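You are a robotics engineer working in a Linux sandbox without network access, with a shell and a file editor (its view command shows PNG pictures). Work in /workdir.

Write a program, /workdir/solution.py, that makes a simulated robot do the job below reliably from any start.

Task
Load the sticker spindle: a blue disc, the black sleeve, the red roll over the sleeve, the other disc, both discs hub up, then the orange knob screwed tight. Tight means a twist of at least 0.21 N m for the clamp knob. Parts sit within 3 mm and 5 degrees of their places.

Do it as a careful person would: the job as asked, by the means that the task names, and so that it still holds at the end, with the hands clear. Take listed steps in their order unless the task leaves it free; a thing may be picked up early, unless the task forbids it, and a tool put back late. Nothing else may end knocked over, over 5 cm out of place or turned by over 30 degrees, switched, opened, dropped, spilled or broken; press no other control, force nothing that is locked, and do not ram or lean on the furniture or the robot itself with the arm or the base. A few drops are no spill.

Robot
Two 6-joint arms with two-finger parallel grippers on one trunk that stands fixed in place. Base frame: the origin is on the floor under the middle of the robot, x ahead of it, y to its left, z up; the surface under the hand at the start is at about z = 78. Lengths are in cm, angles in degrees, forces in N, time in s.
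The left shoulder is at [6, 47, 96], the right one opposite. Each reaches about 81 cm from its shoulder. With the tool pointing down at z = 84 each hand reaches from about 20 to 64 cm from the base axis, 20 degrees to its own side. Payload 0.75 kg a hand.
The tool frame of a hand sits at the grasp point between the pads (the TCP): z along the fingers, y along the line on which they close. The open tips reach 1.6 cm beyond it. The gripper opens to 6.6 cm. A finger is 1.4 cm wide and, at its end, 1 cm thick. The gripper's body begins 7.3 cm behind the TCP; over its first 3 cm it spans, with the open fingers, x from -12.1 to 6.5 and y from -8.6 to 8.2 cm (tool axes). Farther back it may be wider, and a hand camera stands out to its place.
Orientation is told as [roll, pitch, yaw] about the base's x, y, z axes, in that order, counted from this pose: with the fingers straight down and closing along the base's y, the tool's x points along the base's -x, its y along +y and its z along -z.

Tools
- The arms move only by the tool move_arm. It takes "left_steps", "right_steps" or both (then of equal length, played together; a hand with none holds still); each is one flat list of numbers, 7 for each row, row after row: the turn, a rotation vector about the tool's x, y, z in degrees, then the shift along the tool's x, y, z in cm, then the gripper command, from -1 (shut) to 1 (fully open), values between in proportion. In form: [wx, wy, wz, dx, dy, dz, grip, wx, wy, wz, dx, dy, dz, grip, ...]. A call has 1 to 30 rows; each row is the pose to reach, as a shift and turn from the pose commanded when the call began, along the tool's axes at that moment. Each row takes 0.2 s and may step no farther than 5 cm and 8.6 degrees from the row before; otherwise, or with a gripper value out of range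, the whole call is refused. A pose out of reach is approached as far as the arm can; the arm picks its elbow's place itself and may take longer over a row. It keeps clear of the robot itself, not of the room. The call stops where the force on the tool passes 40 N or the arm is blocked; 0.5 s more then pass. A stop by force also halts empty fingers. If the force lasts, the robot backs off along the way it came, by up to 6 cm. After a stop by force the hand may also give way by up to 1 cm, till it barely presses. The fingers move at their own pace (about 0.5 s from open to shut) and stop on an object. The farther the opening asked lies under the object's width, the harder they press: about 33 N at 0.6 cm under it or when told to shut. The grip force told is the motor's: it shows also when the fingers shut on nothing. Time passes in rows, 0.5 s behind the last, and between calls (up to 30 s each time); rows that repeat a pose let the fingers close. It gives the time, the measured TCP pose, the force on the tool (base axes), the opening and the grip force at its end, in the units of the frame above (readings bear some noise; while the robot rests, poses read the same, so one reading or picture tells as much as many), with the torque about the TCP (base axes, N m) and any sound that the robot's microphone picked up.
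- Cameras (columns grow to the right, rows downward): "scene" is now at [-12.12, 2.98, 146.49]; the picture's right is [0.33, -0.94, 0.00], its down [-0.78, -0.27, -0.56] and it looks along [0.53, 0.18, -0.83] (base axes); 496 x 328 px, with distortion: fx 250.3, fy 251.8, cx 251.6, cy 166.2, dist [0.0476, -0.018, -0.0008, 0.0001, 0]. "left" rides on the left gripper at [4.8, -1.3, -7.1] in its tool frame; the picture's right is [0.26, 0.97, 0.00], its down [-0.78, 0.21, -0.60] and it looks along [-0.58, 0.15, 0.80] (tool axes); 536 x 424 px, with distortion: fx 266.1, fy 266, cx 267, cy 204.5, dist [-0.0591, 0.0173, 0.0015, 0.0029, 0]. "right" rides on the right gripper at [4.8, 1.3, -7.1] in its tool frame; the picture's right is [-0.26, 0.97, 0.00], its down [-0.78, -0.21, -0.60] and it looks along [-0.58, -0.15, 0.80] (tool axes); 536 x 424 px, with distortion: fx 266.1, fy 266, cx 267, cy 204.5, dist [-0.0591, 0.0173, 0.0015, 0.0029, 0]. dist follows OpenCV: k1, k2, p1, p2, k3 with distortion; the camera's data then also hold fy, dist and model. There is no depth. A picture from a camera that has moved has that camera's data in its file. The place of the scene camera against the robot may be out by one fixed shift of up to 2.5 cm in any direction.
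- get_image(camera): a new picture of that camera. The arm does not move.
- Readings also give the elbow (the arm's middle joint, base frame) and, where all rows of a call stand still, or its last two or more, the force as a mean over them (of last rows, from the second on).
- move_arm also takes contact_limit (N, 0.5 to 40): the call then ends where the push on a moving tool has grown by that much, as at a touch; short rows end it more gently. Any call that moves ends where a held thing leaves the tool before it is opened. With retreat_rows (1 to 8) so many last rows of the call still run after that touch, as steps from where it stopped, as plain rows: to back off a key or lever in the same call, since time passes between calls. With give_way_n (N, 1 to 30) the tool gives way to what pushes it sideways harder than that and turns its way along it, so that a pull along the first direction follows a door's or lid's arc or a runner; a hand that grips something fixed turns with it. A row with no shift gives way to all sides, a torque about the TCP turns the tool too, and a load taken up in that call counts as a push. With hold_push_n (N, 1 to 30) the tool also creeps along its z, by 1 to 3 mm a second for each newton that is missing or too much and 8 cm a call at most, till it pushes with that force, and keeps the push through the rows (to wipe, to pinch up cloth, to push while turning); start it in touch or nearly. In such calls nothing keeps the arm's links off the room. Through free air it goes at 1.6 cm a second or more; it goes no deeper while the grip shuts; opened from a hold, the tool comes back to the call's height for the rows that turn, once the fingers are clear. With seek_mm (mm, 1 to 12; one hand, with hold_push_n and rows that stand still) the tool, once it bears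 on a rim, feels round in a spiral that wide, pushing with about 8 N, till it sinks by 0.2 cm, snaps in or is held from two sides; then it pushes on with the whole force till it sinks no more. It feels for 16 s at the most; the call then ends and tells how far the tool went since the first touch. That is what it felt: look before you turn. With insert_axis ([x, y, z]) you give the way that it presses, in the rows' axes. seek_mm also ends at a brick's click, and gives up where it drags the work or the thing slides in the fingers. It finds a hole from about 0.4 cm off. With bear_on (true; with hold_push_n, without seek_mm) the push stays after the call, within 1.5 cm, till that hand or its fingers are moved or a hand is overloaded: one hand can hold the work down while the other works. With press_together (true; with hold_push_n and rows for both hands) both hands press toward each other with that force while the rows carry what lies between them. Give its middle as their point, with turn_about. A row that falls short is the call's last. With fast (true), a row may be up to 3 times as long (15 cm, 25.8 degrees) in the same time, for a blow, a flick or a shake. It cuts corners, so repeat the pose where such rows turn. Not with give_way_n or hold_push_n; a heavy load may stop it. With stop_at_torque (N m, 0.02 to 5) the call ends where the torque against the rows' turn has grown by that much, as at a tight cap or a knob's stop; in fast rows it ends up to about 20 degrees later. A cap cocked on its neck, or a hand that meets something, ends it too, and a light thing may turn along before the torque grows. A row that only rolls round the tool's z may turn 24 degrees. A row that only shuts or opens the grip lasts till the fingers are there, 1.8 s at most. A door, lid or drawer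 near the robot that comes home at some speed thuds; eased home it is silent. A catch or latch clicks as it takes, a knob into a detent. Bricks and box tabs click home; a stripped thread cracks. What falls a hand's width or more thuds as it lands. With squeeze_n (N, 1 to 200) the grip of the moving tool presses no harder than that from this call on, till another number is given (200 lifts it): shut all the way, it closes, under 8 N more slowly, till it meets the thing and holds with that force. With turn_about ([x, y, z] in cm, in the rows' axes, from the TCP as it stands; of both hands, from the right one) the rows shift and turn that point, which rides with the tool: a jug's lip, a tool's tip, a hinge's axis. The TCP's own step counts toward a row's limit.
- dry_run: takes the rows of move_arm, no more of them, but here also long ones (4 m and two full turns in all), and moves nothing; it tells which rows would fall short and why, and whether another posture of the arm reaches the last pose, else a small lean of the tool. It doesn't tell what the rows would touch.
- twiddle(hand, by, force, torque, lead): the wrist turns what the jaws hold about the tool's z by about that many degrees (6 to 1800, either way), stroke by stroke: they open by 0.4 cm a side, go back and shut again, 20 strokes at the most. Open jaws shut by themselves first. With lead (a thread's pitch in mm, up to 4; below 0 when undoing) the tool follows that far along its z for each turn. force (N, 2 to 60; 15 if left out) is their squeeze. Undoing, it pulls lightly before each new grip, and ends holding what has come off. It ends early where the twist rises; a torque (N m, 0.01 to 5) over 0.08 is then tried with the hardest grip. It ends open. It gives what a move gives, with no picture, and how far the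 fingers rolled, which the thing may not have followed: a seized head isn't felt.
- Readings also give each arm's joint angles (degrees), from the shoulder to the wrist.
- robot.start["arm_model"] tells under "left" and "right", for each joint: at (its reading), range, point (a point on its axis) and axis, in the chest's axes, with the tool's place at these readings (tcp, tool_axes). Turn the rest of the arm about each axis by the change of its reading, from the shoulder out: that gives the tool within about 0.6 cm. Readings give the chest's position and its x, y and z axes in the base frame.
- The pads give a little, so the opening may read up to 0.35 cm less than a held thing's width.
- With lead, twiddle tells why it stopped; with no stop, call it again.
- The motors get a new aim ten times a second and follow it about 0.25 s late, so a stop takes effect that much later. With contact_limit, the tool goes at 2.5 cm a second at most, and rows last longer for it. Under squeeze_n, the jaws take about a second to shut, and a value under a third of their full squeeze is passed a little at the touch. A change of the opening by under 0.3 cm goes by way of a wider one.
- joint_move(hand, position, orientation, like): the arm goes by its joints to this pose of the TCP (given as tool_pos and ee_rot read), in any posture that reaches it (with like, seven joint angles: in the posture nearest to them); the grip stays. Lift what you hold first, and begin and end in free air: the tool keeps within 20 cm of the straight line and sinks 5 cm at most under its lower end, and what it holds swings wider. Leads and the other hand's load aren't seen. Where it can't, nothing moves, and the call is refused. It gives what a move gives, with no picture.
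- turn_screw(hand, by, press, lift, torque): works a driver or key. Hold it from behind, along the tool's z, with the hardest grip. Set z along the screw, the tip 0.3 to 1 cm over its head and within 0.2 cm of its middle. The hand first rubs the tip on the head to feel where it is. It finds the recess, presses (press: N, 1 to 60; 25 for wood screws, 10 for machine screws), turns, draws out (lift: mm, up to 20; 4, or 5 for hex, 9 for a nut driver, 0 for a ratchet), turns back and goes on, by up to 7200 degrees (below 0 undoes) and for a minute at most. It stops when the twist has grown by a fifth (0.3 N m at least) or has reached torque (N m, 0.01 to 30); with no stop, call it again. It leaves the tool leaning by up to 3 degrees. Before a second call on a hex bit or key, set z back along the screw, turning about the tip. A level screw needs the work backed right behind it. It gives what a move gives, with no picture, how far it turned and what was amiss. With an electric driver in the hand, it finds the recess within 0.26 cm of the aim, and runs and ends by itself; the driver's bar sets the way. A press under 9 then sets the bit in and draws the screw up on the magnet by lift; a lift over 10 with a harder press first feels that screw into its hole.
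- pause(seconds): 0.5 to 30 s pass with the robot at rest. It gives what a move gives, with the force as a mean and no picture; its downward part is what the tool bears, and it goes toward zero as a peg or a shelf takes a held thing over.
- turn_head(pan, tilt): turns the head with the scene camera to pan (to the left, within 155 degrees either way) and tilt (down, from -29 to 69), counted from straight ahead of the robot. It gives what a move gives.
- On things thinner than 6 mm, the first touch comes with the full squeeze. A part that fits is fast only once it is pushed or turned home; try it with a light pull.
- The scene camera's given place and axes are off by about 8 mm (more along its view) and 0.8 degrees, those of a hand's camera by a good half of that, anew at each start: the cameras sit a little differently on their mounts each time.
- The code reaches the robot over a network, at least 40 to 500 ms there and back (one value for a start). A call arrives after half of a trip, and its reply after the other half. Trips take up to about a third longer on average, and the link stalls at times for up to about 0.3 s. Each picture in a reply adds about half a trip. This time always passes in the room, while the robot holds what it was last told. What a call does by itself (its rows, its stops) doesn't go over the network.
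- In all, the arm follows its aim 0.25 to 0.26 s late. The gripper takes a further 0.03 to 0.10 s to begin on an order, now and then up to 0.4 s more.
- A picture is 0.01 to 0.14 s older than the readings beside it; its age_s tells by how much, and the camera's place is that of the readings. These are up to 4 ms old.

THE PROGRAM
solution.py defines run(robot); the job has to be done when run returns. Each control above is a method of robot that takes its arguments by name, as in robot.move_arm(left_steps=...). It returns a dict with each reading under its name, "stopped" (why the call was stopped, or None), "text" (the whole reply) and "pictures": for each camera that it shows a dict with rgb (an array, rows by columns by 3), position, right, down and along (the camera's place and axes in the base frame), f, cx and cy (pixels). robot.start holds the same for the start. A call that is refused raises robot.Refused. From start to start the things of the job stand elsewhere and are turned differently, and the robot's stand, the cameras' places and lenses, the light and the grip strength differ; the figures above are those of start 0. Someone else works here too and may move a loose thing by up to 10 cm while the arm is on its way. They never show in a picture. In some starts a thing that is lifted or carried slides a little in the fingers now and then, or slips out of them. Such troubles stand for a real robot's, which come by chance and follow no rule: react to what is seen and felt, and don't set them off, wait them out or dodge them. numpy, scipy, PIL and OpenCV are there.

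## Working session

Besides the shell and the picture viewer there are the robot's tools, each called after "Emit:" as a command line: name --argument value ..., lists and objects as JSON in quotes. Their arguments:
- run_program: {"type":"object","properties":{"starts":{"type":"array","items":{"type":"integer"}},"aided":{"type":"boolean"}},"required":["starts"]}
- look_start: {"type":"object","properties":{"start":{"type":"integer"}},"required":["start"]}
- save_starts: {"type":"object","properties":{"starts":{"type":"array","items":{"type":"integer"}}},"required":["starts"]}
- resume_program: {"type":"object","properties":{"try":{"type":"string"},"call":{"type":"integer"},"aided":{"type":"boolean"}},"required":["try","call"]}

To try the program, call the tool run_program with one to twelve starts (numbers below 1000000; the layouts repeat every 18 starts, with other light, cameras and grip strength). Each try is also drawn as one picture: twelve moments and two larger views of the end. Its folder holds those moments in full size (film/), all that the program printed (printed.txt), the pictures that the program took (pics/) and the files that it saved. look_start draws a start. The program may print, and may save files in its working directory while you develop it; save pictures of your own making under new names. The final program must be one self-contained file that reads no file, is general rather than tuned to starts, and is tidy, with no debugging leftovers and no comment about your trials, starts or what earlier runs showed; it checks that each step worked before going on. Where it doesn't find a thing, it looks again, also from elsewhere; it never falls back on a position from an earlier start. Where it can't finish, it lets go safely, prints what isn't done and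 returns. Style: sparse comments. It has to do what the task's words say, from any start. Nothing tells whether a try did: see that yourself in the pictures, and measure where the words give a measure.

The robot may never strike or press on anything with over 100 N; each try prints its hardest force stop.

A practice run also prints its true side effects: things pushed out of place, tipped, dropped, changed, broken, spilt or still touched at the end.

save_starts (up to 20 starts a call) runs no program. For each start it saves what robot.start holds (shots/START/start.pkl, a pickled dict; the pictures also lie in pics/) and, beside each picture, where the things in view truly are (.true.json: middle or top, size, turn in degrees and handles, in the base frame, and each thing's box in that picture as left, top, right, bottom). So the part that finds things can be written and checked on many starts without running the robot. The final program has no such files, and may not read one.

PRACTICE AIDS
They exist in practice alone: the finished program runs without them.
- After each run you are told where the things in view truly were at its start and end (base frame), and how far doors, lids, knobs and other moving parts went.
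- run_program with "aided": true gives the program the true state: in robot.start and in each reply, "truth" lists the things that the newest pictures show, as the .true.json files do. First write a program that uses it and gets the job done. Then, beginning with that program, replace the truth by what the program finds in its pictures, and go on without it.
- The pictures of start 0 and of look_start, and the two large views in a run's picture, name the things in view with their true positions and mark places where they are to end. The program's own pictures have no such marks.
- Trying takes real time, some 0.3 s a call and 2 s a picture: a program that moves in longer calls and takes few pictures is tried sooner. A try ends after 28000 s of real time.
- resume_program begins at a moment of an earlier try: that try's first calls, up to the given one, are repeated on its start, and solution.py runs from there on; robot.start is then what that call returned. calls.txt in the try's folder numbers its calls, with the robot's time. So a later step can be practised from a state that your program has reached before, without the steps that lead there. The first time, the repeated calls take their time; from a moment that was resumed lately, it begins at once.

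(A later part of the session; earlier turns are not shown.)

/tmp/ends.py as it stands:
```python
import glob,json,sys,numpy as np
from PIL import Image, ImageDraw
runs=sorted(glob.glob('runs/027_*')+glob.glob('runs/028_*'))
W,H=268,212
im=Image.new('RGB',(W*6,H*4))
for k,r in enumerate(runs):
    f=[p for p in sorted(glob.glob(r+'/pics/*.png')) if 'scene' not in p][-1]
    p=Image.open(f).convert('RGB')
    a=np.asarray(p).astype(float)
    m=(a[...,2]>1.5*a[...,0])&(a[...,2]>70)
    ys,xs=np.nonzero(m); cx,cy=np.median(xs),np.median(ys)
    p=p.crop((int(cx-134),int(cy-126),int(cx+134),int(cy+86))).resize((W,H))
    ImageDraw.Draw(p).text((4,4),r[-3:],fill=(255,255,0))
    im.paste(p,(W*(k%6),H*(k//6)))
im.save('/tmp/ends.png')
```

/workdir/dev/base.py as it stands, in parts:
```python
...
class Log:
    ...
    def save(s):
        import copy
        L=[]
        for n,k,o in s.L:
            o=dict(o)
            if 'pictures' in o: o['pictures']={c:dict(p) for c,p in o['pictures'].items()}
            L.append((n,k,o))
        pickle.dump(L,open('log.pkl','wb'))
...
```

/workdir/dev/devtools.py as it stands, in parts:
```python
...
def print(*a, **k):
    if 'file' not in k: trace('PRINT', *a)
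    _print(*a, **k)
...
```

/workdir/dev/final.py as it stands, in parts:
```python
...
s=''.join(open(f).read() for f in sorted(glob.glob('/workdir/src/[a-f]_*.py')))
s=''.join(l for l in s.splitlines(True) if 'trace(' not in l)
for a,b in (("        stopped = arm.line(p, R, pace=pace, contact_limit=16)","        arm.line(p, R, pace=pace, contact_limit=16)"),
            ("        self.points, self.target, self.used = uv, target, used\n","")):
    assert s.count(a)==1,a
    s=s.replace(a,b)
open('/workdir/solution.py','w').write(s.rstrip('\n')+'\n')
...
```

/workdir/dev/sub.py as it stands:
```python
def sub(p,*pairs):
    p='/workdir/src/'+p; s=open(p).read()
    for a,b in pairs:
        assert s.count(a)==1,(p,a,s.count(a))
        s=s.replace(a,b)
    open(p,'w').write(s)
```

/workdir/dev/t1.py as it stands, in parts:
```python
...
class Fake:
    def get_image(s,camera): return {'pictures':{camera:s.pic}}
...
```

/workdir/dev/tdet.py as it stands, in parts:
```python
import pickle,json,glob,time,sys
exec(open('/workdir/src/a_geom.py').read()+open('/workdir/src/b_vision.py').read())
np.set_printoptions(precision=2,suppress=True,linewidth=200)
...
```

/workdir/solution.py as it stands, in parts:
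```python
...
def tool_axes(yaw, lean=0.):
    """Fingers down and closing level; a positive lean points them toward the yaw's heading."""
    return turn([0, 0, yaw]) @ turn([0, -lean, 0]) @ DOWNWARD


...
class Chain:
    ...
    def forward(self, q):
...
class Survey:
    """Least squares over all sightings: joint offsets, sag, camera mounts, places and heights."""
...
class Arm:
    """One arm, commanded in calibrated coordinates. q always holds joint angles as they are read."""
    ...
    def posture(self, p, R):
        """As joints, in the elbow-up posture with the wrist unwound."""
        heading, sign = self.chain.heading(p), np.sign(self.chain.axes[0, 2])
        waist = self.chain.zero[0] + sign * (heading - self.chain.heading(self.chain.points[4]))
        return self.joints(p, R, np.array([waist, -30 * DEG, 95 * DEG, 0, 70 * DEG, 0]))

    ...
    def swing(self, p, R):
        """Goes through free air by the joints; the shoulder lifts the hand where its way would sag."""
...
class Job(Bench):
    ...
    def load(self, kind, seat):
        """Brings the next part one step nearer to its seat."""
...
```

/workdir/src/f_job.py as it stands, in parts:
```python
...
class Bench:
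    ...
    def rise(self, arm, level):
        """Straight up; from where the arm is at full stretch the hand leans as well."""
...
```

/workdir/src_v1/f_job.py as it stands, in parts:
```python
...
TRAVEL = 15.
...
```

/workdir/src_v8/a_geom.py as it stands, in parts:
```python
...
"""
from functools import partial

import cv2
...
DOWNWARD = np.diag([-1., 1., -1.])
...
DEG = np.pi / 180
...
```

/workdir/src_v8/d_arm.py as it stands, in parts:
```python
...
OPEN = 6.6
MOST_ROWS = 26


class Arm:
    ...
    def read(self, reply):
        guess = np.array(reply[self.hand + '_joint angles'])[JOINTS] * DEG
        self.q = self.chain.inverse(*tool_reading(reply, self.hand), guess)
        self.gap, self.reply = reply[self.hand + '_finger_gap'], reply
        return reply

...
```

```bash
cd /workdir; python - <<'E'
from PIL import Image
ims=[Image.open('runs/051_start161/pics/000_scene.png'),Image.open('runs/049_start161/pics/008_scene.png'),Image.open('runs/051_start161/pics/000_right.png')]
W=sum(i.width for i in ims[:2])*3//2
out=Image.new('RGB',(W,492+424))
out.paste(ims[0].resize((744,492)),(0,0)); out.paste(ims[1].resize((744,492)),(744,0)); out.paste(ims[2],(0,492))
out.save('/tmp/s161.png')
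E
cat shots/161/pics/000_scene.true.json | head -80
python - <<'E'
import pickle,sys,numpy as np
sys.path.insert(0,'/workdir')
import solution as S
st=pickle.load(open('/workdir/shots/161/start.pkl','rb'))
class R:
    start=st
    class Refused(Exception): pass
sv=S.Survey()
arm=S.Arm(R,'right',sv)
print(np.round(arm.chain.limits/S.DEG))
print('q',np.round(arm.q/S.DEG,1))
goal=arm.posture(np.array([20.,-30,105]),S.tool_axes(50*S.DEG))
print('goal',np.round(goal/S.DEG,1))
def follow(path,**k):
    for q in path:
        p,Rr,J=arm.chain.forward(q)
        print(np.round(q/S.DEG,1),np.round(p,1),np.round(Rr[:,2],2))
    arm.q=path[-1]
arm.follow=follow
arm.swing(np.array([20.,-30,105]),S.tool_axes(50*S.DEG))
E
```

```text
{"time_s": 0.0, "things": [{"name": "guide disc", "centre": [30.4, 36.0, 78.9], "size": [8.0, 8.0, 1.8], "yaw": 39.0, "tilt": 0, "foot_top_z": [78.0, 79.8], "box": [225, 176, 248, 195]}, {"name": "core sleeve", "centre": [36.7, -5.6, 80.2], "size": [2.4, 2.4, 4.4], "yaw": 167.0, "tilt": 0, "foot_top_z": [78.0, 82.4], "box": [359, 216, 373, 231]}, {"name": "sticker roll", "centre": [43.5, 1.7, 80.8], "size": [5.6, 5.6, 5.6], "yaw": 45.0, "tilt": 0, "foot_top_z": [78.0, 83.6], "box": [337, 183, 361, 207]}, {"name": "guide disc", "centre": [43.2, 33.1, 78.9], "size": [8.0, 8.0, 1.8], "yaw": -14.0, "tilt": 0, "foot_top_z": [78.0, 79.8], "box": [251, 156, 272, 173]}, {"name": "clamp knob", "centre": [32.2, 3.1, 78.9], "size": [2.8, 2.8, 1.8], "yaw": -10.0, "tilt": 0, "foot_top_z": [78.0, 79.8], "box": [327, 219, 337, 228]}, {"name": "parcel scale tare button", "centre": [52.6, -5.0, 84.4], "handles": [[52.6, -5.0, 84.6]], "moves": "slides", "axis": [0.51, 0.0, -0.86], "now": -0.0, "shut_open": [0.0, 0.2]}, {"name": "parcel scale", "centre": [64.5, 1.0, 97.0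], "size": [24.0, 31.0, 38.0], "yaw": -90.0, "tilt": 0, "foot_top_z": [78.0, 116.0], "box": [324, 31, 458, 200]}]}[[-175.  175.]
 [-104.   70.]
 [   2.  178.]
 [-175.  175.]
 [-105.  126.]
 [-175.  175.]]
q [6.450e+01 5.320e+01 7.200e+00 1.000e-01 1.204e+02 6.450e+01]
goal [ 50.5 -26.4 117.4   0.   89.    0.4]
[6.380e+01 4.880e+01 1.330e+01 1.000e-01 1.186e+02 6.100e+01] [ 29.3   0.4 105.3] [-0.01 -0.01 -1.  ]
[6.300e+01 4.440e+01 1.940e+01 1.000e-01 1.169e+02 5.740e+01] [ 29.6  -0.7 106.5] [-0.01 -0.01 -1.  ]
[6.220e+01 4.000e+01 2.560e+01 1.000e-01 1.152e+02 5.380e+01] [ 29.7  -1.9 107.6] [-0.01 -0.01 -1.  ]
[6.140e+01 3.550e+01 3.170e+01 1.000e-01 1.134e+02 5.030e+01] [ 29.8  -3.3 108.6] [-0.01 -0.01 -1.  ]
[6.060e+01 3.110e+01 3.780e+01 1.000e-01 1.117e+02 4.670e+01] [ 29.7  -4.8 109.4] [-0.01 -0.01 -1.  ]
[5.990e+01 2.670e+01 4.390e+01 1.000e-01 1.099e+02 4.320e+01] [ 29.6  -6.4 110.1] [-0.01 -0.01 -1.  ]
[5.910e+01 2.230e+01 5.010e+01 1.000e-01 1.082e+02 3.960e+01] [ 29.3  -8.1 110.6] [-0.   -0.01 -1.  ]
[5.830e+01 1.790e+01 5.620e+01 1.000e-01 1.064e+02 3.600e+01] [ 28.9  -9.9 111. ] [-0.   -0.01 -1.  ]
[5.750e+01 1.340e+01 6.230e+01 1.000e-01 1.047e+02 3.250e+01] [ 28.4 -11.8 111.2] [-0.   -0.01 -1.  ]
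[5.670e+01 9.000e+00 6.840e+01 1.000e-01 1.029e+02 2.890e+01] [ 27.8 -13.7 111.3] [-0. -0. -1.]
[5.600e+01 4.600e+00 7.460e+01 1.000e-01 1.012e+02 2.540e+01] [ 27.1 -15.7 111.1] [-0. -0. -1.]
[55.2  0.2 80.7  0.  99.5 21.8] [ 26.3 -17.8 110.8] [-0. -0. -1.]
[54.4 -4.3 86.8  0.  97.7 18.2] [ 25.4 -19.8 110.3] [-0. -0. -1.]
[53.6 -8.7 92.9  0.  96.  14.7] [ 24.5 -21.9 109.6] [-0. -0. -1.]
[ 52.8 -13.1  99.1   0.   94.2  11.1] [ 23.4 -24.  108.7] [-0. -0. -1.]
[ 52.1 -17.5 105.2   0.   92.5   7.6] [ 22.4 -26.  107.7] [-0. -0. -1.]
[ 51.3 -22.  111.3   0.   90.7   4. ] [ 21.2 -28.  106.4] [-0. -0. -1.]
[ 50.5 -26.4 117.4   0.   89.    0.4] [ 20. -30. 105.] [ 0.  0. -1.]
[ 50.5 -26.4 117.4   0.   89.    0.4] [ 20. -30. 105.] [ 0.  0. -1.]
```

View /tmp/s161.png

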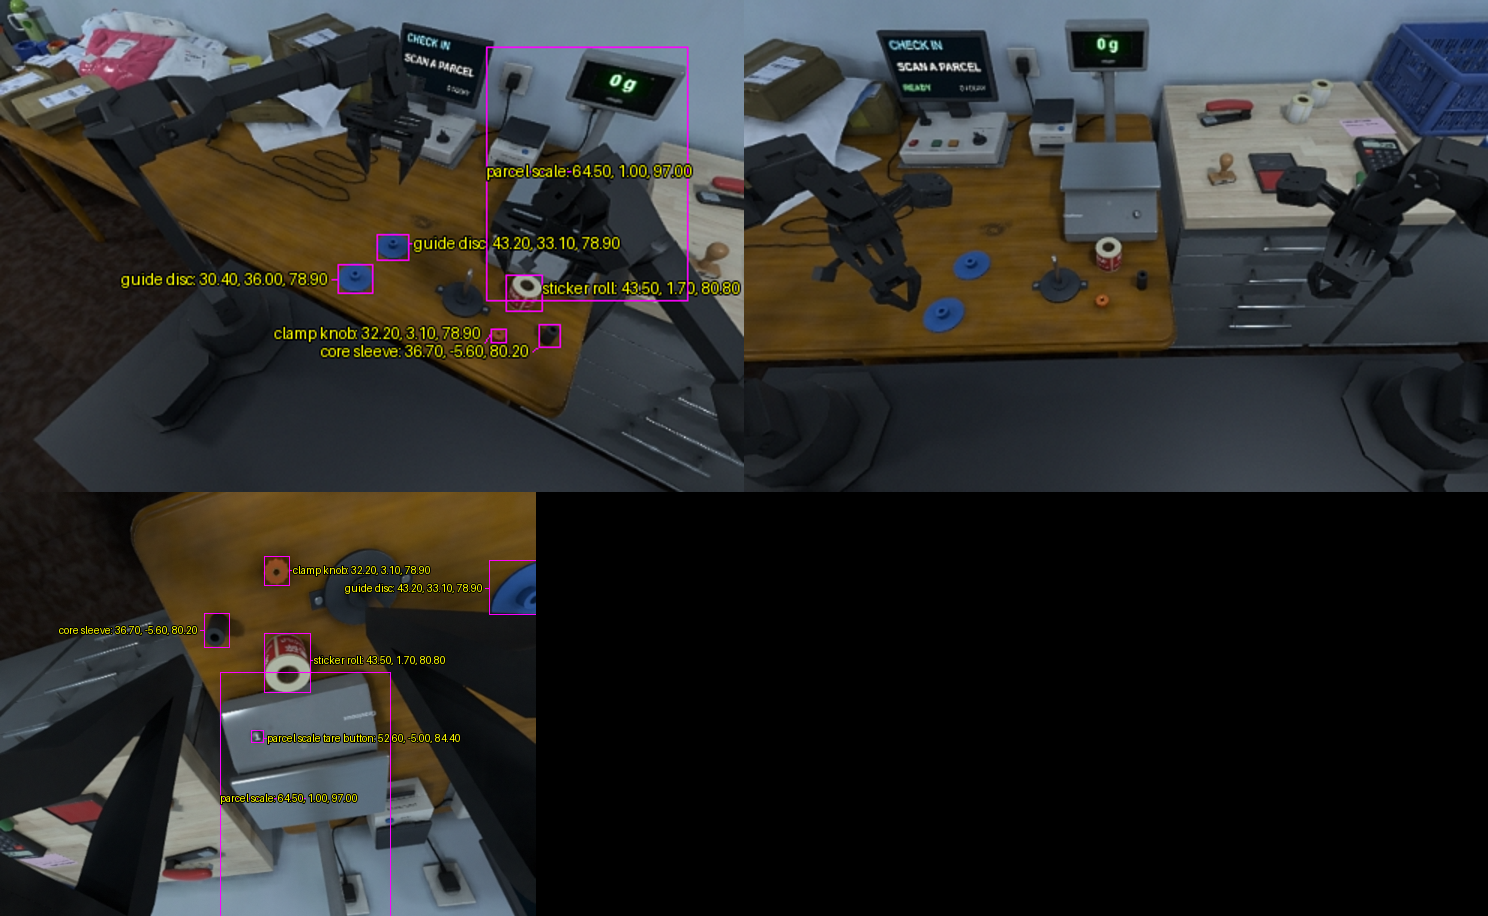

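```bash
cd /workdir; cat > solution.py <<'E'
def run(robot):
    print(robot.start['text'])
    robot.get_image(camera='scene')
    robot.get_image(camera='right')
E
```

```text
(no output)
```

Emit:
resume_program --try "049_start161" --call 2

```text
start 161: the program ran to its end; ended at 9 s after 2 calls; force stops 0; side effects: none; picture: runs/052_start161/film.png
truly, at the start (base frame, cm): guide disc middle [30.4, 36.0, 78.9], turned 39.0 degrees; core sleeve middle [36.7, -5.6, 80.2], turned 167.0 degrees; sticker roll middle [43.5, 1.7, 80.8], turned 45.0 degrees; guide disc middle [43.2, 33.1, 78.9], turned -14.0 degrees; clamp knob middle [32.2, 3.1, 78.9], turned -10.0 degrees; parcel scale tare button middle [52.6, -5.0, 84.4], slid to -0.0 (shut 0.0, open 0.2); parcel scale middle [64.5, 1.0, 97.0], turned -90.0 degrees
truly, at the end (base frame, cm): guide disc middle [30.4, 36.0, 78.9], turned 39.0 degrees; core sleeve middle [36.7, -5.6, 80.2], turned 167.0 degrees; sticker roll middle [43.5, 1.7, 80.8], turned 45.0 degrees; guide disc middle [43.2, 33.1, 78.9], turned -14.0 degrees; clamp knob middle [32.2, 3.1, 78.9], turned -10.0 degrees; parcel scale tare button middle [52.6, -5.0, 84.4], slid to -0.0 (shut 0.0, open 0.2); rubber stamp middle [61.0, -26.0, 90.9], turned -80.0 degrees; parcel scale middle [64.5, 1.0, 97.0], turned -90.0 degrees
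truly, parts that move: parcel scale tare button slides from 0 (shut) to 2 (open) mm: -0 at the start, -0 to -0 on the way, -0 at the end
time_s: 8.0
left_tool_pos: [19.93, 30.21, 104.92]
left_ee_rot: [0.5, -0.3, -49.9]
left_wrist_force: [-0.2, 1.0, -1.8]
left_ft_torque: [-0.11, -0.11, -0.03]
left_finger_gap: 6.6
left_grasp_force: 0.1
left_joint angles: [50.8, -26.9, 0.0, 118.0, -0.5, 88.6, 0.8]
left_elbow: [0.71, 53.73, 124.92]
right_tool_pos: [36.59, -8.42, 114.2]
right_ee_rot: [1.2, -6.6, 47.0]
right_wrist_force: [6.4, 8.6, 9.2]
right_ft_torque: [0.14, -0.13, 0.01]
right_finger_gap: 6.62
right_grasp_force: 0.1
right_joint angles: [51.3, 43.9, 0.0, 2.8, 0.9, 126.7, 4.7]
right_elbow: [21.77, -27.3, 113.35]
right joints allow a turn about the tool's z of: [0.0, -10.0]
chest position: [0.02, 0.03, 96.01]
chest axes: [[1.0, 0.0, 0.0], [0.0, 1.0, 0.0], [0.0, 0.0, 1.0]]
head pan, tilt: [31.4, 48.7]
stops so far: 1
stopped in row 19 (right hand): the arm was blocked; the commanded pose is now the measured one
```

```bash
cd /workdir; cp dev/final_4.py solution.py; ls -t runs | head -3
```

```text
052_start161
051_start161
049_start169
```

```bash
cd /workdir; grep -l "blocked" runs/*/printed.txt | while read f; do echo $f: $(grep blocked $f | head -2); done; python - <<'E'
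import pickle,glob,numpy as np
for d in sorted(glob.glob('/workdir/shots/*/start.pkl'),key=lambda s:(int(s.split('/')[-2])%18,int(s.split('/')[-2]))):
    st=pickle.load(open(d,'rb'))
    n=int(d.split('/')[-2])
    print(n,n%18,st['left_joint angles'],st['left_tool_pos'],st['right_joint angles'],st['right_tool_pos'])
E
grep -n "joint_move" -r src dev/*.py | head
```

```text
runs/049_start161/printed.txt: Trying again: a move stopped in row 19 (right hand): the arm was blocked; the commanded pose is now the measured one
runs/052_start161/printed.txt: stopped in row 19 (right hand): the arm was blocked; the commanded pose is now the measured one
0 0 [50.2, 7.5, 0.0, 77.9, 0.1, 95.4, 50.1] [31.27, 16.67, 107.45] [52.8, 21.4, 0.0, 64.0, 0.0, 95.3, 52.7] [33.88, -10.24, 104.18]
18 0 [51.2, 13.2, 0.0, 76.0, 0.1, 91.5, 51.1] [32.54, 13.93, 104.28] [61.0, 20.8, 0.0, 57.8, 0.0, 102.1, 60.9] [28.01, -7.32, 107.84]
1 1 [61.3, 22.7, 0.0, 61.9, 0.1, 96.1, 61.2] [28.4, 6.03, 104.19] [40.9, 8.6, 0.0, 82.3, -0.1, 89.8, 40.8] [36.34, -20.75, 104.33]
19 1 [61.8, 26.0, 0.0, 56.8, 0.0, 98.0, 61.7] [28.62, 4.7, 104.13] [49.5, 2.8, 0.0, 79.7, 0.1, 98.0, 49.4] [30.01, -18.87, 109.66]
2 2 [49.4, 2.1, 0.0, 80.4, 0.0, 98.1, 49.4] [29.8, 19.19, 109.66] [53.4, 24.1, 0.0, 59.6, 0.0, 97.0, 53.2] [34.26, -9.08, 104.23]
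20 2 [37.1, -8.0, 0.0, 92.7, 0.0, 95.8, 37.1] [31.1, 28.07, 109.32] [62.2, 27.7, 0.0, 53.8, 0.0, 99.2, 62.1] [28.73, -3.96, 104.21]
3 3 [50.4, 8.6, 0.0, 82.3, 0.0, 89.8, 50.3] [31.56, 16.09, 104.34] [51.9, 16.7, 0.0, 71.1, 0.0, 93.0, 51.8] [33.18, -12.37, 104.2]
21 3 [49.8, 5.1, 0.0, 75.7, 0.0, 99.9, 49.6] [30.54, 18.0, 110.22] [60.0, 13.9, 0.0, 65.9, 0.1, 100.8, 60.0] [27.14, -10.35, 108.99]
4 4 [50.7, 10.4, 0.0, 75.2, 0.0, 95.0, 50.6] [31.99, 15.29, 106.78] [59.9, 13.2, 0.0, 65.0, 0.1, 102.5, 59.9] [26.91, -10.84, 110.04]
22 4 [51.0, 12.3, 0.0, 77.1, 0.0, 91.2, 51.0] [32.42, 14.33, 104.35] [52.5, 19.9, 0.0, 66.3, 0.0, 94.5, 52.5] [33.68, -10.91, 104.23]
5 5 [62.9, 32.8, 0.0, 45.5, 0.1, 102.6, 62.8] [28.91, 2.21, 104.14] [49.1, -1.0, 0.0, 78.0, 0.0, 103.6, 49.0] [28.6, -20.96, 112.83]
23 5 [62.5, 30.4, 0.0, 49.5, 0.1, 101.0, 62.5] [28.84, 3.04, 104.16] [19.8, -7.8, 0.0, 84.6, 0.0, 103.7, 19.7] [35.06, -36.55, 113.37]
6 6 [25.8, 3.4, 0.0, 81.2, 0.1, 96.2, 25.7] [39.58, 30.7, 108.5] [62.6, 30.8, 0.0, 48.9, 0.0, 101.2, 62.5] [28.86, -2.89, 104.1]
24 6 [36.7, -7.5, 0.0, 79.1, 0.1, 109.0, 36.6] [30.24, 28.86, 115.98] [62.4, 29.3, 0.0, 51.5, -0.1, 100.1, 62.3] [28.81, -3.44, 104.13]
7 7 [61.5, 24.1, 0.0, 59.7, 0.0, 97.0, 61.5] [28.55, 5.47, 104.23] [49.8, 4.8, 0.0, 76.7, 0.0, 99.1, 49.6] [30.48, -18.09, 109.88]
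25 7 [60.3, 17.4, 0.0, 58.8, 0.0, 104.5, 60.2] [27.58, 9.17, 110.06] [50.4, 9.3, 0.0, 71.8, 0.0, 99.6, 50.2] [31.56, -16.11, 109.33]
8 8 [50.7, 10.5, 0.0, 79.9, 0.0, 90.4, 50.6] [31.98, 15.21, 104.25] [51.2, 12.5, 0.0, 77.0, 0.0, 91.1, 51.1] [32.42, -14.21, 104.3]
26 8 [53.0, 22.6, 0.0, 62.2, 0.0, 96.0, 52.9] [34.06, 9.78, 104.16] [41.0, 9.2, 0.0, 81.6, 0.1, 90.0, 40.9] [36.47, -20.43, 104.31]
9 9 [50.8, 11.3, 0.0, 78.5, 0.0, 90.8, 50.7] [32.21, 14.83, 104.34] [53.2, 23.6, 0.0, 60.5, 0.0, 96.6, 53.1] [34.17, -9.33, 104.24]
27 9 [41.3, 10.3, 0.0, 80.0, 0.0, 90.3, 41.2] [36.79, 19.93, 104.33] [51.7, 15.5, 0.0, 72.7, 0.0, 92.5, 51.5] [33.02, -12.89, 104.28]
10 10 [61.4, 22.7, 0.0, 61.8, 0.0, 96.3, 61.3] [28.37, 6.04, 104.22] [50.5, 9.3, 0.0, 72.6, 0.0, 98.8, 50.4] [31.61, -16.01, 108.88]
28 10 [62.1, 27.5, 0.0, 54.3, 0.1, 99.0, 61.9] [28.72, 4.08, 104.19] [50.0, 6.5, 0.0, 75.4, 0.0, 98.8, 49.9] [30.92, -17.29, 109.41]
11 11 [40.7, 7.8, 0.0, 83.3, 0.0, 89.5, 40.6] [36.14, 21.08, 104.32] [61.8, 25.2, 0.0, 58.0, 0.0, 97.5, 61.8] [28.56, -4.95, 104.22]
29 11 [41.2, 9.8, 0.0, 80.8, 0.0, 90.2, 41.1] [36.64, 20.2, 104.31] [61.3, 25.0, 0.0, 48.5, 0.1, 107.1, 61.1] [28.39, -6.06, 109.21]
12 12 [50.6, 9.6, 0.0, 81.0, 0.0, 90.1, 50.5] [31.81, 15.62, 104.31] [51.4, 14.1, 0.0, 74.7, 0.0, 91.9, 51.3] [32.73, -13.51, 104.27]
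30 12 [50.3, 8.0, 0.0, 83.1, 0.0, 89.6, 50.2] [31.42, 16.34, 104.34] [51.2, 13.0, 0.0, 76.1, -0.1, 91.3, 51.3] [32.57, -13.97, 104.36]
13 13 [39.3, 2.3, 0.0, 83.0, 0.1, 95.3, 39.2] [34.52, 23.65, 108.21] [53.0, 22.4, 0.0, 62.3, 0.0, 96.0, 52.9] [34.04, -9.79, 104.29]
31 13 [38.8, 0.7, 0.0, 79.8, 0.1, 100.1, 38.6] [33.81, 24.63, 110.88] [62.2, 28.1, 0.0, 53.2, 0.0, 99.4, 62.1] [28.75, -3.82, 104.24]
14 14 [35.7, -13.2, 0.0, 82.6, 0.0, 111.1, 35.7] [27.84, 31.33, 117.12] [62.1, 27.5, 0.0, 54.3, -0.1, 99.0, 62.1] [28.71, -4.1, 104.19]
32 14 [4.4, -4.6, 0.0, 84.5, 0.0, 100.7, 4.3] [38.77, 44.49, 111.63] [-0.1, -3.9, 0.0, 99.0, -0.1, 85.4, -0.2] [39.62, -47.06, 103.7]
15 15 [51.5, 14.8, 0.0, 73.8, 0.0, 92.2, 51.4] [32.84, 13.27, 104.28] [51.1, 12.7, 0.0, 76.6, 0.1, 91.3, 50.9] [32.44, -14.17, 104.34]
33 15 [50.3, 8.6, 0.0, 77.0, 0.1, 95.1, 50.2] [31.56, 16.17, 107.12] [50.8, 11.2, 0.0, 78.7, 0.1, 90.7, 50.6] [32.17, -14.85, 104.37]
16 16 [52.1, 18.2, 0.0, 68.7, 0.0, 93.8, 52.0] [33.45, 11.66, 104.3] [51.2, 13.1, 0.0, 72.3, 0.0, 95.3, 51.0] [32.52, -14.1, 106.3]
34 16 [60.1, 14.4, 0.0, 65.6, 0.0, 100.7, 60.0] [27.18, 10.14, 108.8] [59.8, 11.2, 0.0, 70.7, 0.1, 98.7, 59.8] [26.67, -11.41, 108.53]
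17 17 [26.8, -11.1, 0.0, 91.1, 0.0, 100.5, 26.7] [32.3, 33.7, 111.85] [64.1, 42.7, 0.0, 27.7, 0.1, 110.5, 64.0] [29.02, 0.39, 104.04]
35 17 [25.5, 0.8, 0.0, 85.0, 0.0, 94.7, 25.3] [38.6, 31.45, 108.11] [62.8, 32.0, 0.0, 46.9, 0.1, 102.0, 62.7] [28.87, -2.48, 104.11]
161 17 [26.7, -4.1, 0.0, 93.5, 0.2, 91.1, 26.6] [36.03, 31.84, 106.71] [64.6, 51.6, 0.0, 10.6, 0.1, 118.6, 64.5] [28.96, 1.26, 104.02]
dev/e2.py:7:        r.joint_move(hand=o_,position=[22,-26*sg,106],orientation=[0,0,40*sg]); show(r,o_,'jm')
dev/e2.py:10:            o=r.joint_move(hand=h,position=P,orientation=torpy(Rc)); show(r,h,'jm')
```

```bash
cd /workdir; sed -i "s/027_/048_/; s/028_/049_/" /tmp/ends.py /tmp/sl.py; cat /tmp/ends.py; cat /tmp/sl.py; python /tmp/ends.py; python /tmp/sl.py
```

```text
import glob,json,sys,numpy as np
from PIL import Image, ImageDraw
runs=sorted(glob.glob('runs/048_*')+glob.glob('runs/049_*'))
W,H=268,212
im=Image.new('RGB',(W*6,H*4))
for k,r in enumerate(runs):
    f=[p for p in sorted(glob.glob(r+'/pics/*.png')) if 'scene' not in p][-1]
    p=Image.open(f).convert('RGB')
    a=np.asarray(p).astype(float)
    m=(a[...,2]>1.5*a[...,0])&(a[...,2]>70)
    ys,xs=np.nonzero(m); cx,cy=np.median(xs),np.median(ys)
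    p=p.crop((int(cx-134),int(cy-126),int(cx+134),int(cy+86))).resize((W,H))
    ImageDraw.Draw(p).text((4,4),r[-3:],fill=(255,255,0))
    im.paste(p,(W*(k%6),H*(k//6)))
im.save('/tmp/ends.png')
import glob,json,sys,numpy as np, pickle
sys.dont_write_bytecode=True
sys.path.insert(0,'/workdir')
from PIL import Image, ImageDraw
import solution as S
runs=sorted(glob.glob('runs/048_*')+glob.glob('runs/049_*'))
W,H=268,212
im=Image.new('RGB',(W*6,H*4))
for k,r in enumerate(runs):
    fs=[p for p in sorted(glob.glob(r+'/pics/*.png')) if 'scene' not in p]
    hits=[]
    for f in fs:
        d=json.load(open(f[:-4]+'.json')); d['rgb']=np.asarray(Image.open(f).convert('RGB'))
        v=S.View(d); red=v.colour('red')[40:200,180:400]>.5
        hits.append(red.sum())
    hits=np.array(hits); i=np.nonzero(hits>.45*hits.max())[0][-1]
    p=Image.open(fs[i+1]).convert('RGB').crop((110,0,430,253)).resize((W,H))
    ImageDraw.Draw(p).text((4,4),r[-3:]+' '+fs[i+1].split('/')[-1],fill=(255,255,0))
    im.paste(p,(W*(k%6),H*(k//6)))
im.save('/tmp/sl.png')
f=[p for p in sorted(glob.glob(runs[0]+'/pics/*.png')) if 'scene' not in p][-1]; print(f); Image.open(f).save('/tmp/e101.png')
runs/048_start149/pics/271_right.png
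```

View /workdir/runs/049_start166/film.png

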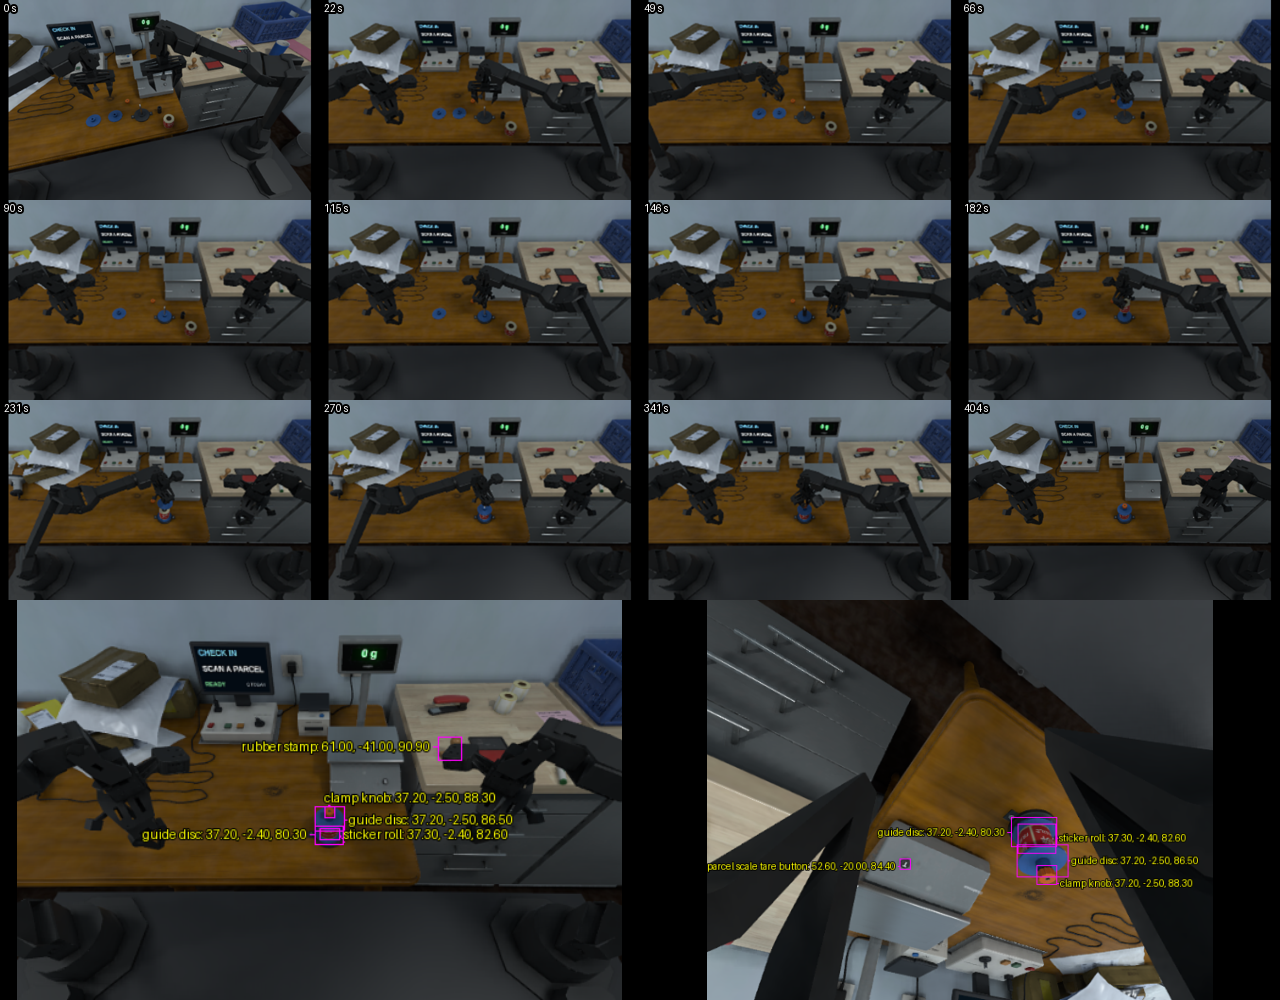

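```bash
cd /workdir; python - <<'E'
import glob,json
from PIL import Image, ImageDraw
r='runs/049_start166'
calls=[l.split() for l in open(r+'/calls.txt')]
times=[float(c[1]) for c in calls if c[3]=='get_image']
fs=[p for p in sorted(glob.glob(r+'/pics/*.png')) if '/000_' not in p]
sel=[(t,f) for t,f in zip(times,fs) if 122<t<170][:16]
im=Image.new('RGB',(335*4,265*4))
for k,(t,f) in enumerate(sel):
    p=Image.open(f).convert('RGB').resize((335,265)); ImageDraw.Draw(p).text((4,4),f'{t} '+f.split('/')[-1],fill=(255,255,0))
    im.paste(p,(335*(k%4),265*(k//4)))
im.save('/tmp/s166.png')
E
```

```text
(no output)
```

View /tmp/s166.png

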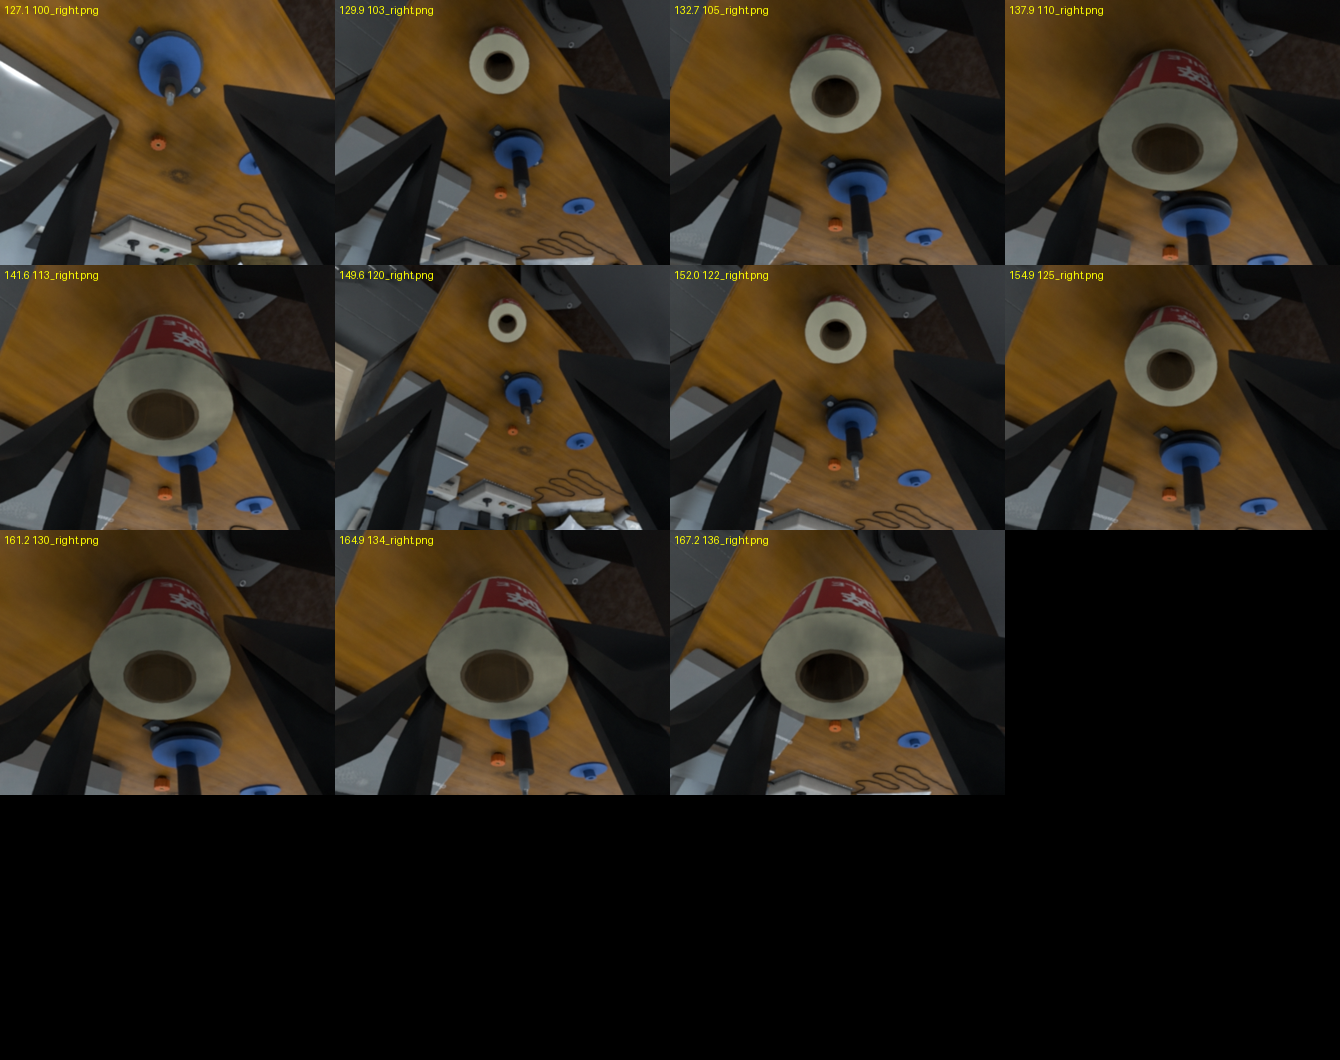

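View /tmp/ends.png

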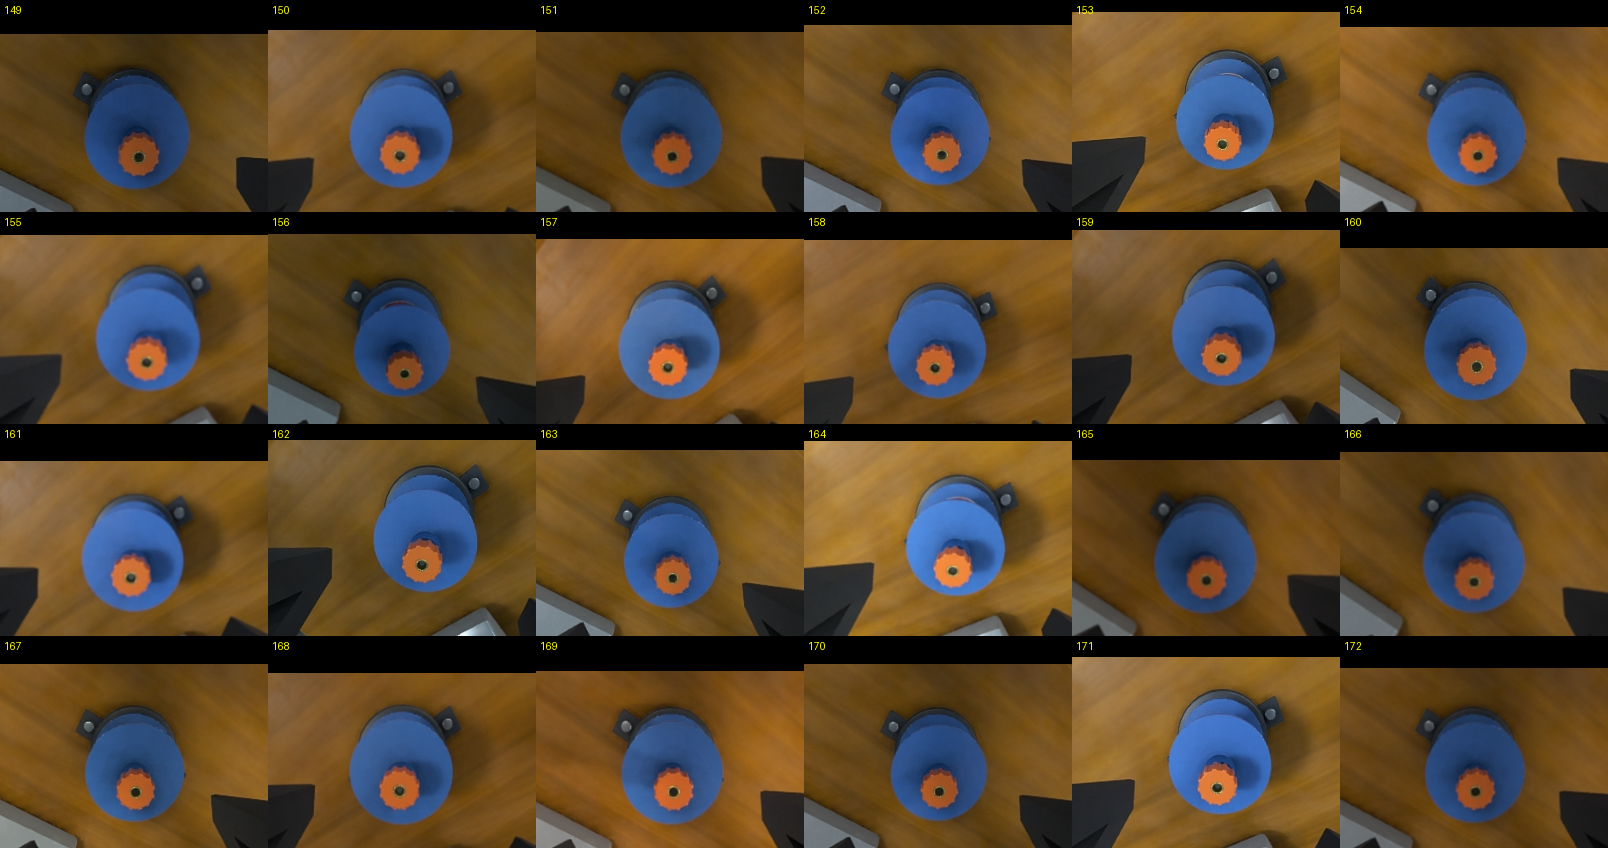

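View /tmp/sl.png

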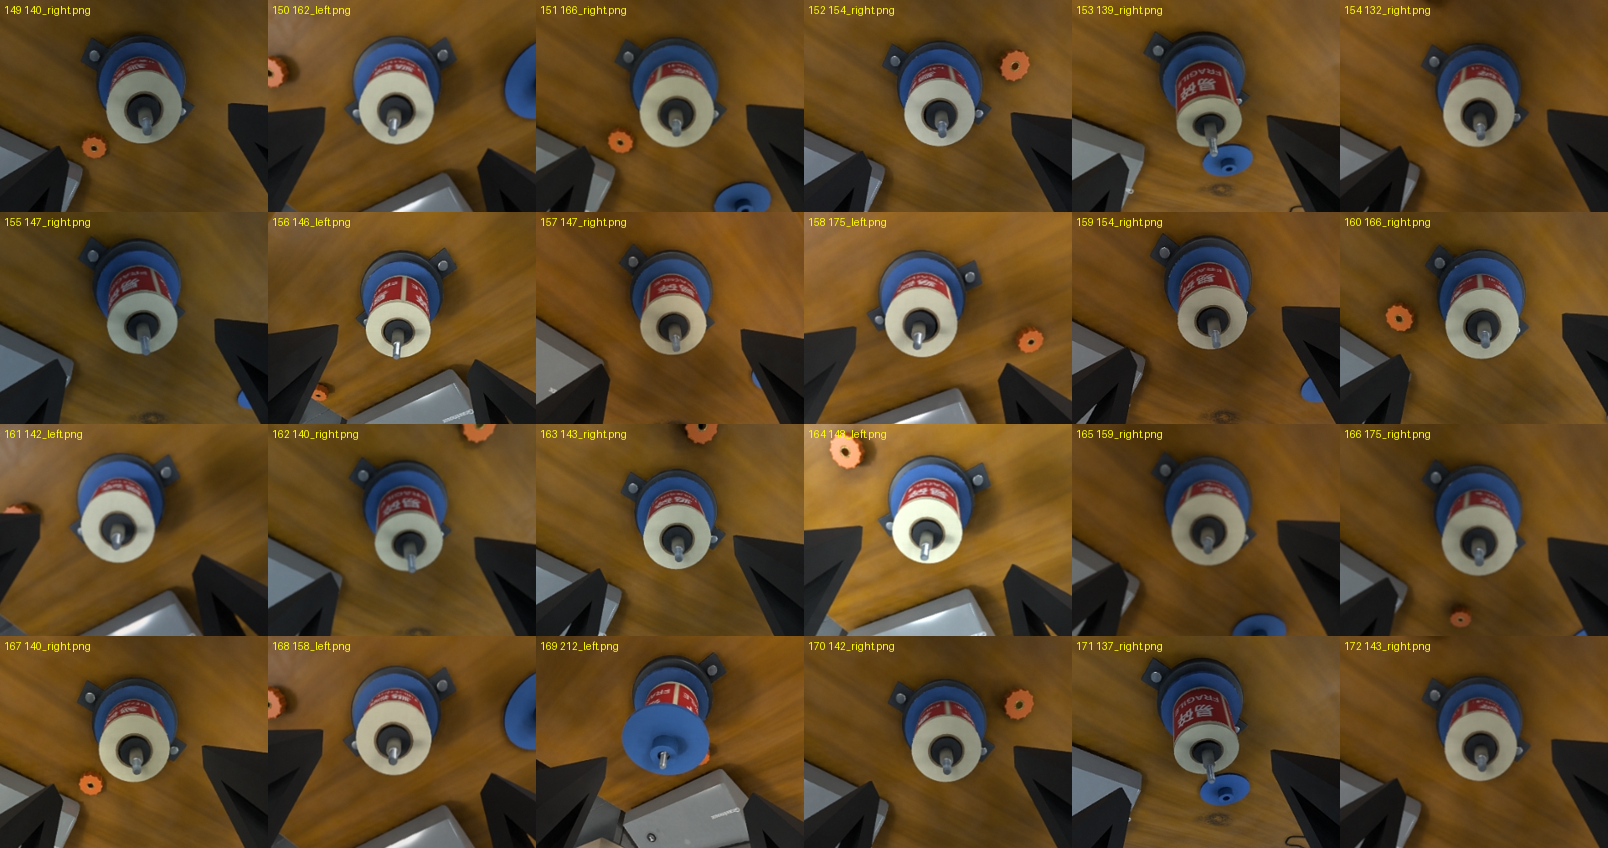

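```bash
cd /workdir; cp -r src src_v9; ls src; cat dev/final.py; cat dev/mk.sh; grep -n "def swing" -B3 -A3 src/*; grep -n "def park" -A8 src/*; sed -n 1,14p dev/e2.py
```

```text
a_geom.py
b_vision.py
c_fit.py
d_arm.py
e_plan.py
f_job.py
import glob,re,py_compile
s=''.join(open(f).read() for f in sorted(glob.glob('/workdir/src/[a-f]_*.py')))
s=''.join(l for l in s.splitlines(True) if 'trace(' not in l)
for a,b in (("        stopped = arm.line(p, R, pace=pace, contact_limit=16)","        arm.line(p, R, pace=pace, contact_limit=16)"),
            ("        self.points, self.target, self.used = uv, target, used\n","")):
    assert s.count(a)==1,a
    s=s.replace(a,b)
open('/workdir/solution.py','w').write(s.rstrip('\n')+'\n')
py_compile.compile('/workdir/solution.py',doraise=True)
#!/bin/bash
cd /workdir; cat src/[a-f]_*.py $1 dev/devtools.py > solution.py; python -m py_compile solution.py
src/d_arm.py-140-                return True
src/d_arm.py-141-        return False
src/d_arm.py-142-
src/d_arm.py:143:    def swing(self, p, R):
src/d_arm.py-144-        """Goes through free air by the joints; the shoulder lifts the hand where its way would sag."""
src/d_arm.py-145-        goal = self.posture(p, R)
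src/d_arm.py-146-        floor = min(self.chain.forward(q)[0][2] for q in (self.q, goal)) - .5
src/f_job.py:76:    def park(self, arm):
src/f_job.py-77-        side = np.sign(arm.chain.shoulder[1])
src/f_job.py-78-        self.rise(arm, self.table + TRAVEL)
src/f_job.py-79-        arm.swing(np.array([20., 30 * side, self.table + 27]), tool_axes(-50 * DEG * side))
src/f_job.py-80-        if self.active is arm:
src/f_job.py-81-            self.active = None
src/f_job.py-82-
src/f_job.py-83-    def travel(self, arm, p, R, hanging=0.):
src/f_job.py-84-        """Up, over everything, and to the spot above the pose."""
np.set_printoptions(precision=2,suppress=True,linewidth=200)
def run(robot):
    r=Log(robot)
    try:
      for h,o_,sg in (('left','right',1),('right','left',-1)):
        K=Kin(robot.start,h)
        r.joint_move(hand=o_,position=[22,-26*sg,106],orientation=[0,0,40*sg]); show(r,o_,'jm')
        for P,tilt in (([38,6*sg,96],0),([42,0,96],25)):
            pc=np.array(P,float); Rc=toolR(-50*sg,tilt)
            o=r.joint_move(hand=h,position=P,orientation=torpy(Rc)); show(r,h,'jm')
            qc=K.ik(pc,Rc,qread(o,h))
            def rep(tag,qt):
                o=r.last; p,R=pose(o,h); q=K.ik(p,R,qread(o,h)); J=K.fk(q)[2].copy(); J[:3]/=100
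                tau=J.T@np.r_[o[h+'_wrist_force'],o[h+'_ft_torque']]
```

```bash
cd /workdir; python - <<'E'
f='src/d_arm.py'; s=open(f).read()
a="    def swing(self, p, R):\n"
b='''    def fold(self, p, R):
        """Leaves a posture with a straight elbow, which rows of poses might bend the wrong way."""
        goal = self.posture(p, R)
        p, R, _ = self.chain.forward(goal)
        angles = Rotation.from_matrix(R @ DOWNWARD).as_euler('xyz', degrees=True)
        with suppress(self.robot.Refused):
            reply = self.read(self.robot.joint_move(hand=self.hand, position=p.tolist(), orientation=angles.tolist(),
                                                    like=np.insert(goal / DEG, 2, 0).tolist()))
            self.aim, self.lead = self.q.copy() if reply['stopped'] else goal, np.zeros(6)

'''
assert s.count(a)==1
open(f,'w').write(s.replace(a,b+a))
f='src/f_job.py'; s=open(f).read()
a='''        self.rise(arm, self.table + TRAVEL)
        arm.swing(np.array([20., 30 * side, self.table + 27]), tool_axes(-50 * DEG * side))
'''
b='''        p, R = np.array([20., 30 * side, self.table + 27]), tool_axes(-50 * DEG * side)
        self.rise(arm, self.table + TRAVEL)
        if arm.q[2] < STRAIGHT_ELBOW:
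            arm.fold(p, R)
        arm.swing(p, R)
'''
assert s.count(a)==1
open(f,'w').write(s.replace(a,b))
f='src/d_arm.py'; s=open(f).read()
a="MOST_ROWS = 26\n"
assert s.count(a)==1
open(f,'w').write(s.replace(a,a+"STRAIGHT_ELBOW = 22 * DEG\n"))
f='src/a_geom.py'; s=open(f).read()
a="from functools import partial\n"
assert s.count(a)==1
open(f,'w').write(s.replace(a,"from contextlib import suppress\n"+a))
E
python dev/final.py && python dev/lint.py solution.py; diff solution.py dev/final_4.py; cp solution.py dev/final_5.py
```

```text
unused local .0 in genexpr
unused local gap in block_corners
unused local side in block_corners
unused local r in wall
unused local heights in wall
unused local spread in search
unused local screens in search
unused local .0 in genexpr
unused local spot in resting_poses
unused local yaws in resting_poses
unused local eye in lambda
unused local grip in send
unused local between in swing
unused local .0 in genexpr
unused local .0 in genexpr
unused local .0 in genexpr
unused local .0 in genexpr
unused local but in standing
unused local .0 in genexpr
unused local .0 in genexpr
unused local .0 in genexpr
unused local .0 in genexpr
unused local .0 in genexpr
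unused local .0 in genexpr
unused local .0 in genexpr
unused local .0 in genexpr
unused local .0 in genexpr
unused local .0 in genexpr
unused local .0 in genexpr
unused local cloud in stow
unused local opening in stow
unused top {'run'}
unused attrs set()
unknown self attrs set()
long lines []
6d5
< from contextlib import suppress
592d590
< STRAIGHT_ELBOW = 22 * DEG
725,734d722
<     def fold(self, p, R):
<         """Leaves a posture with a straight elbow, which rows of poses might bend the wrong way."""
<         goal = self.posture(p, R)
<         p, R, _ = self.chain.forward(goal)
<         angles = Rotation.from_matrix(R @ DOWNWARD).as_euler('xyz', degrees=True)
<         with suppress(self.robot.Refused):
<             reply = self.read(self.robot.joint_move(hand=self.hand, position=p.tolist(), orientation=angles.tolist(),
<                                                     like=np.insert(goal / DEG, 2, 0).tolist()))
<             self.aim, self.lead = self.q.copy() if reply['stopped'] else goal, np.zeros(6)
< 
1058d1045
<         p, R = np.array([20., 30 * side, self.table + 27]), tool_axes(-50 * DEG * side)
1060,1062c1047
<         if arm.q[2] < STRAIGHT_ELBOW:
<             arm.fold(p, R)
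<         arm.swing(p, R)
---
>         arm.swing(np.array([20., 30 * side, self.table + 27]), tool_axes(-50 * DEG * side))
```

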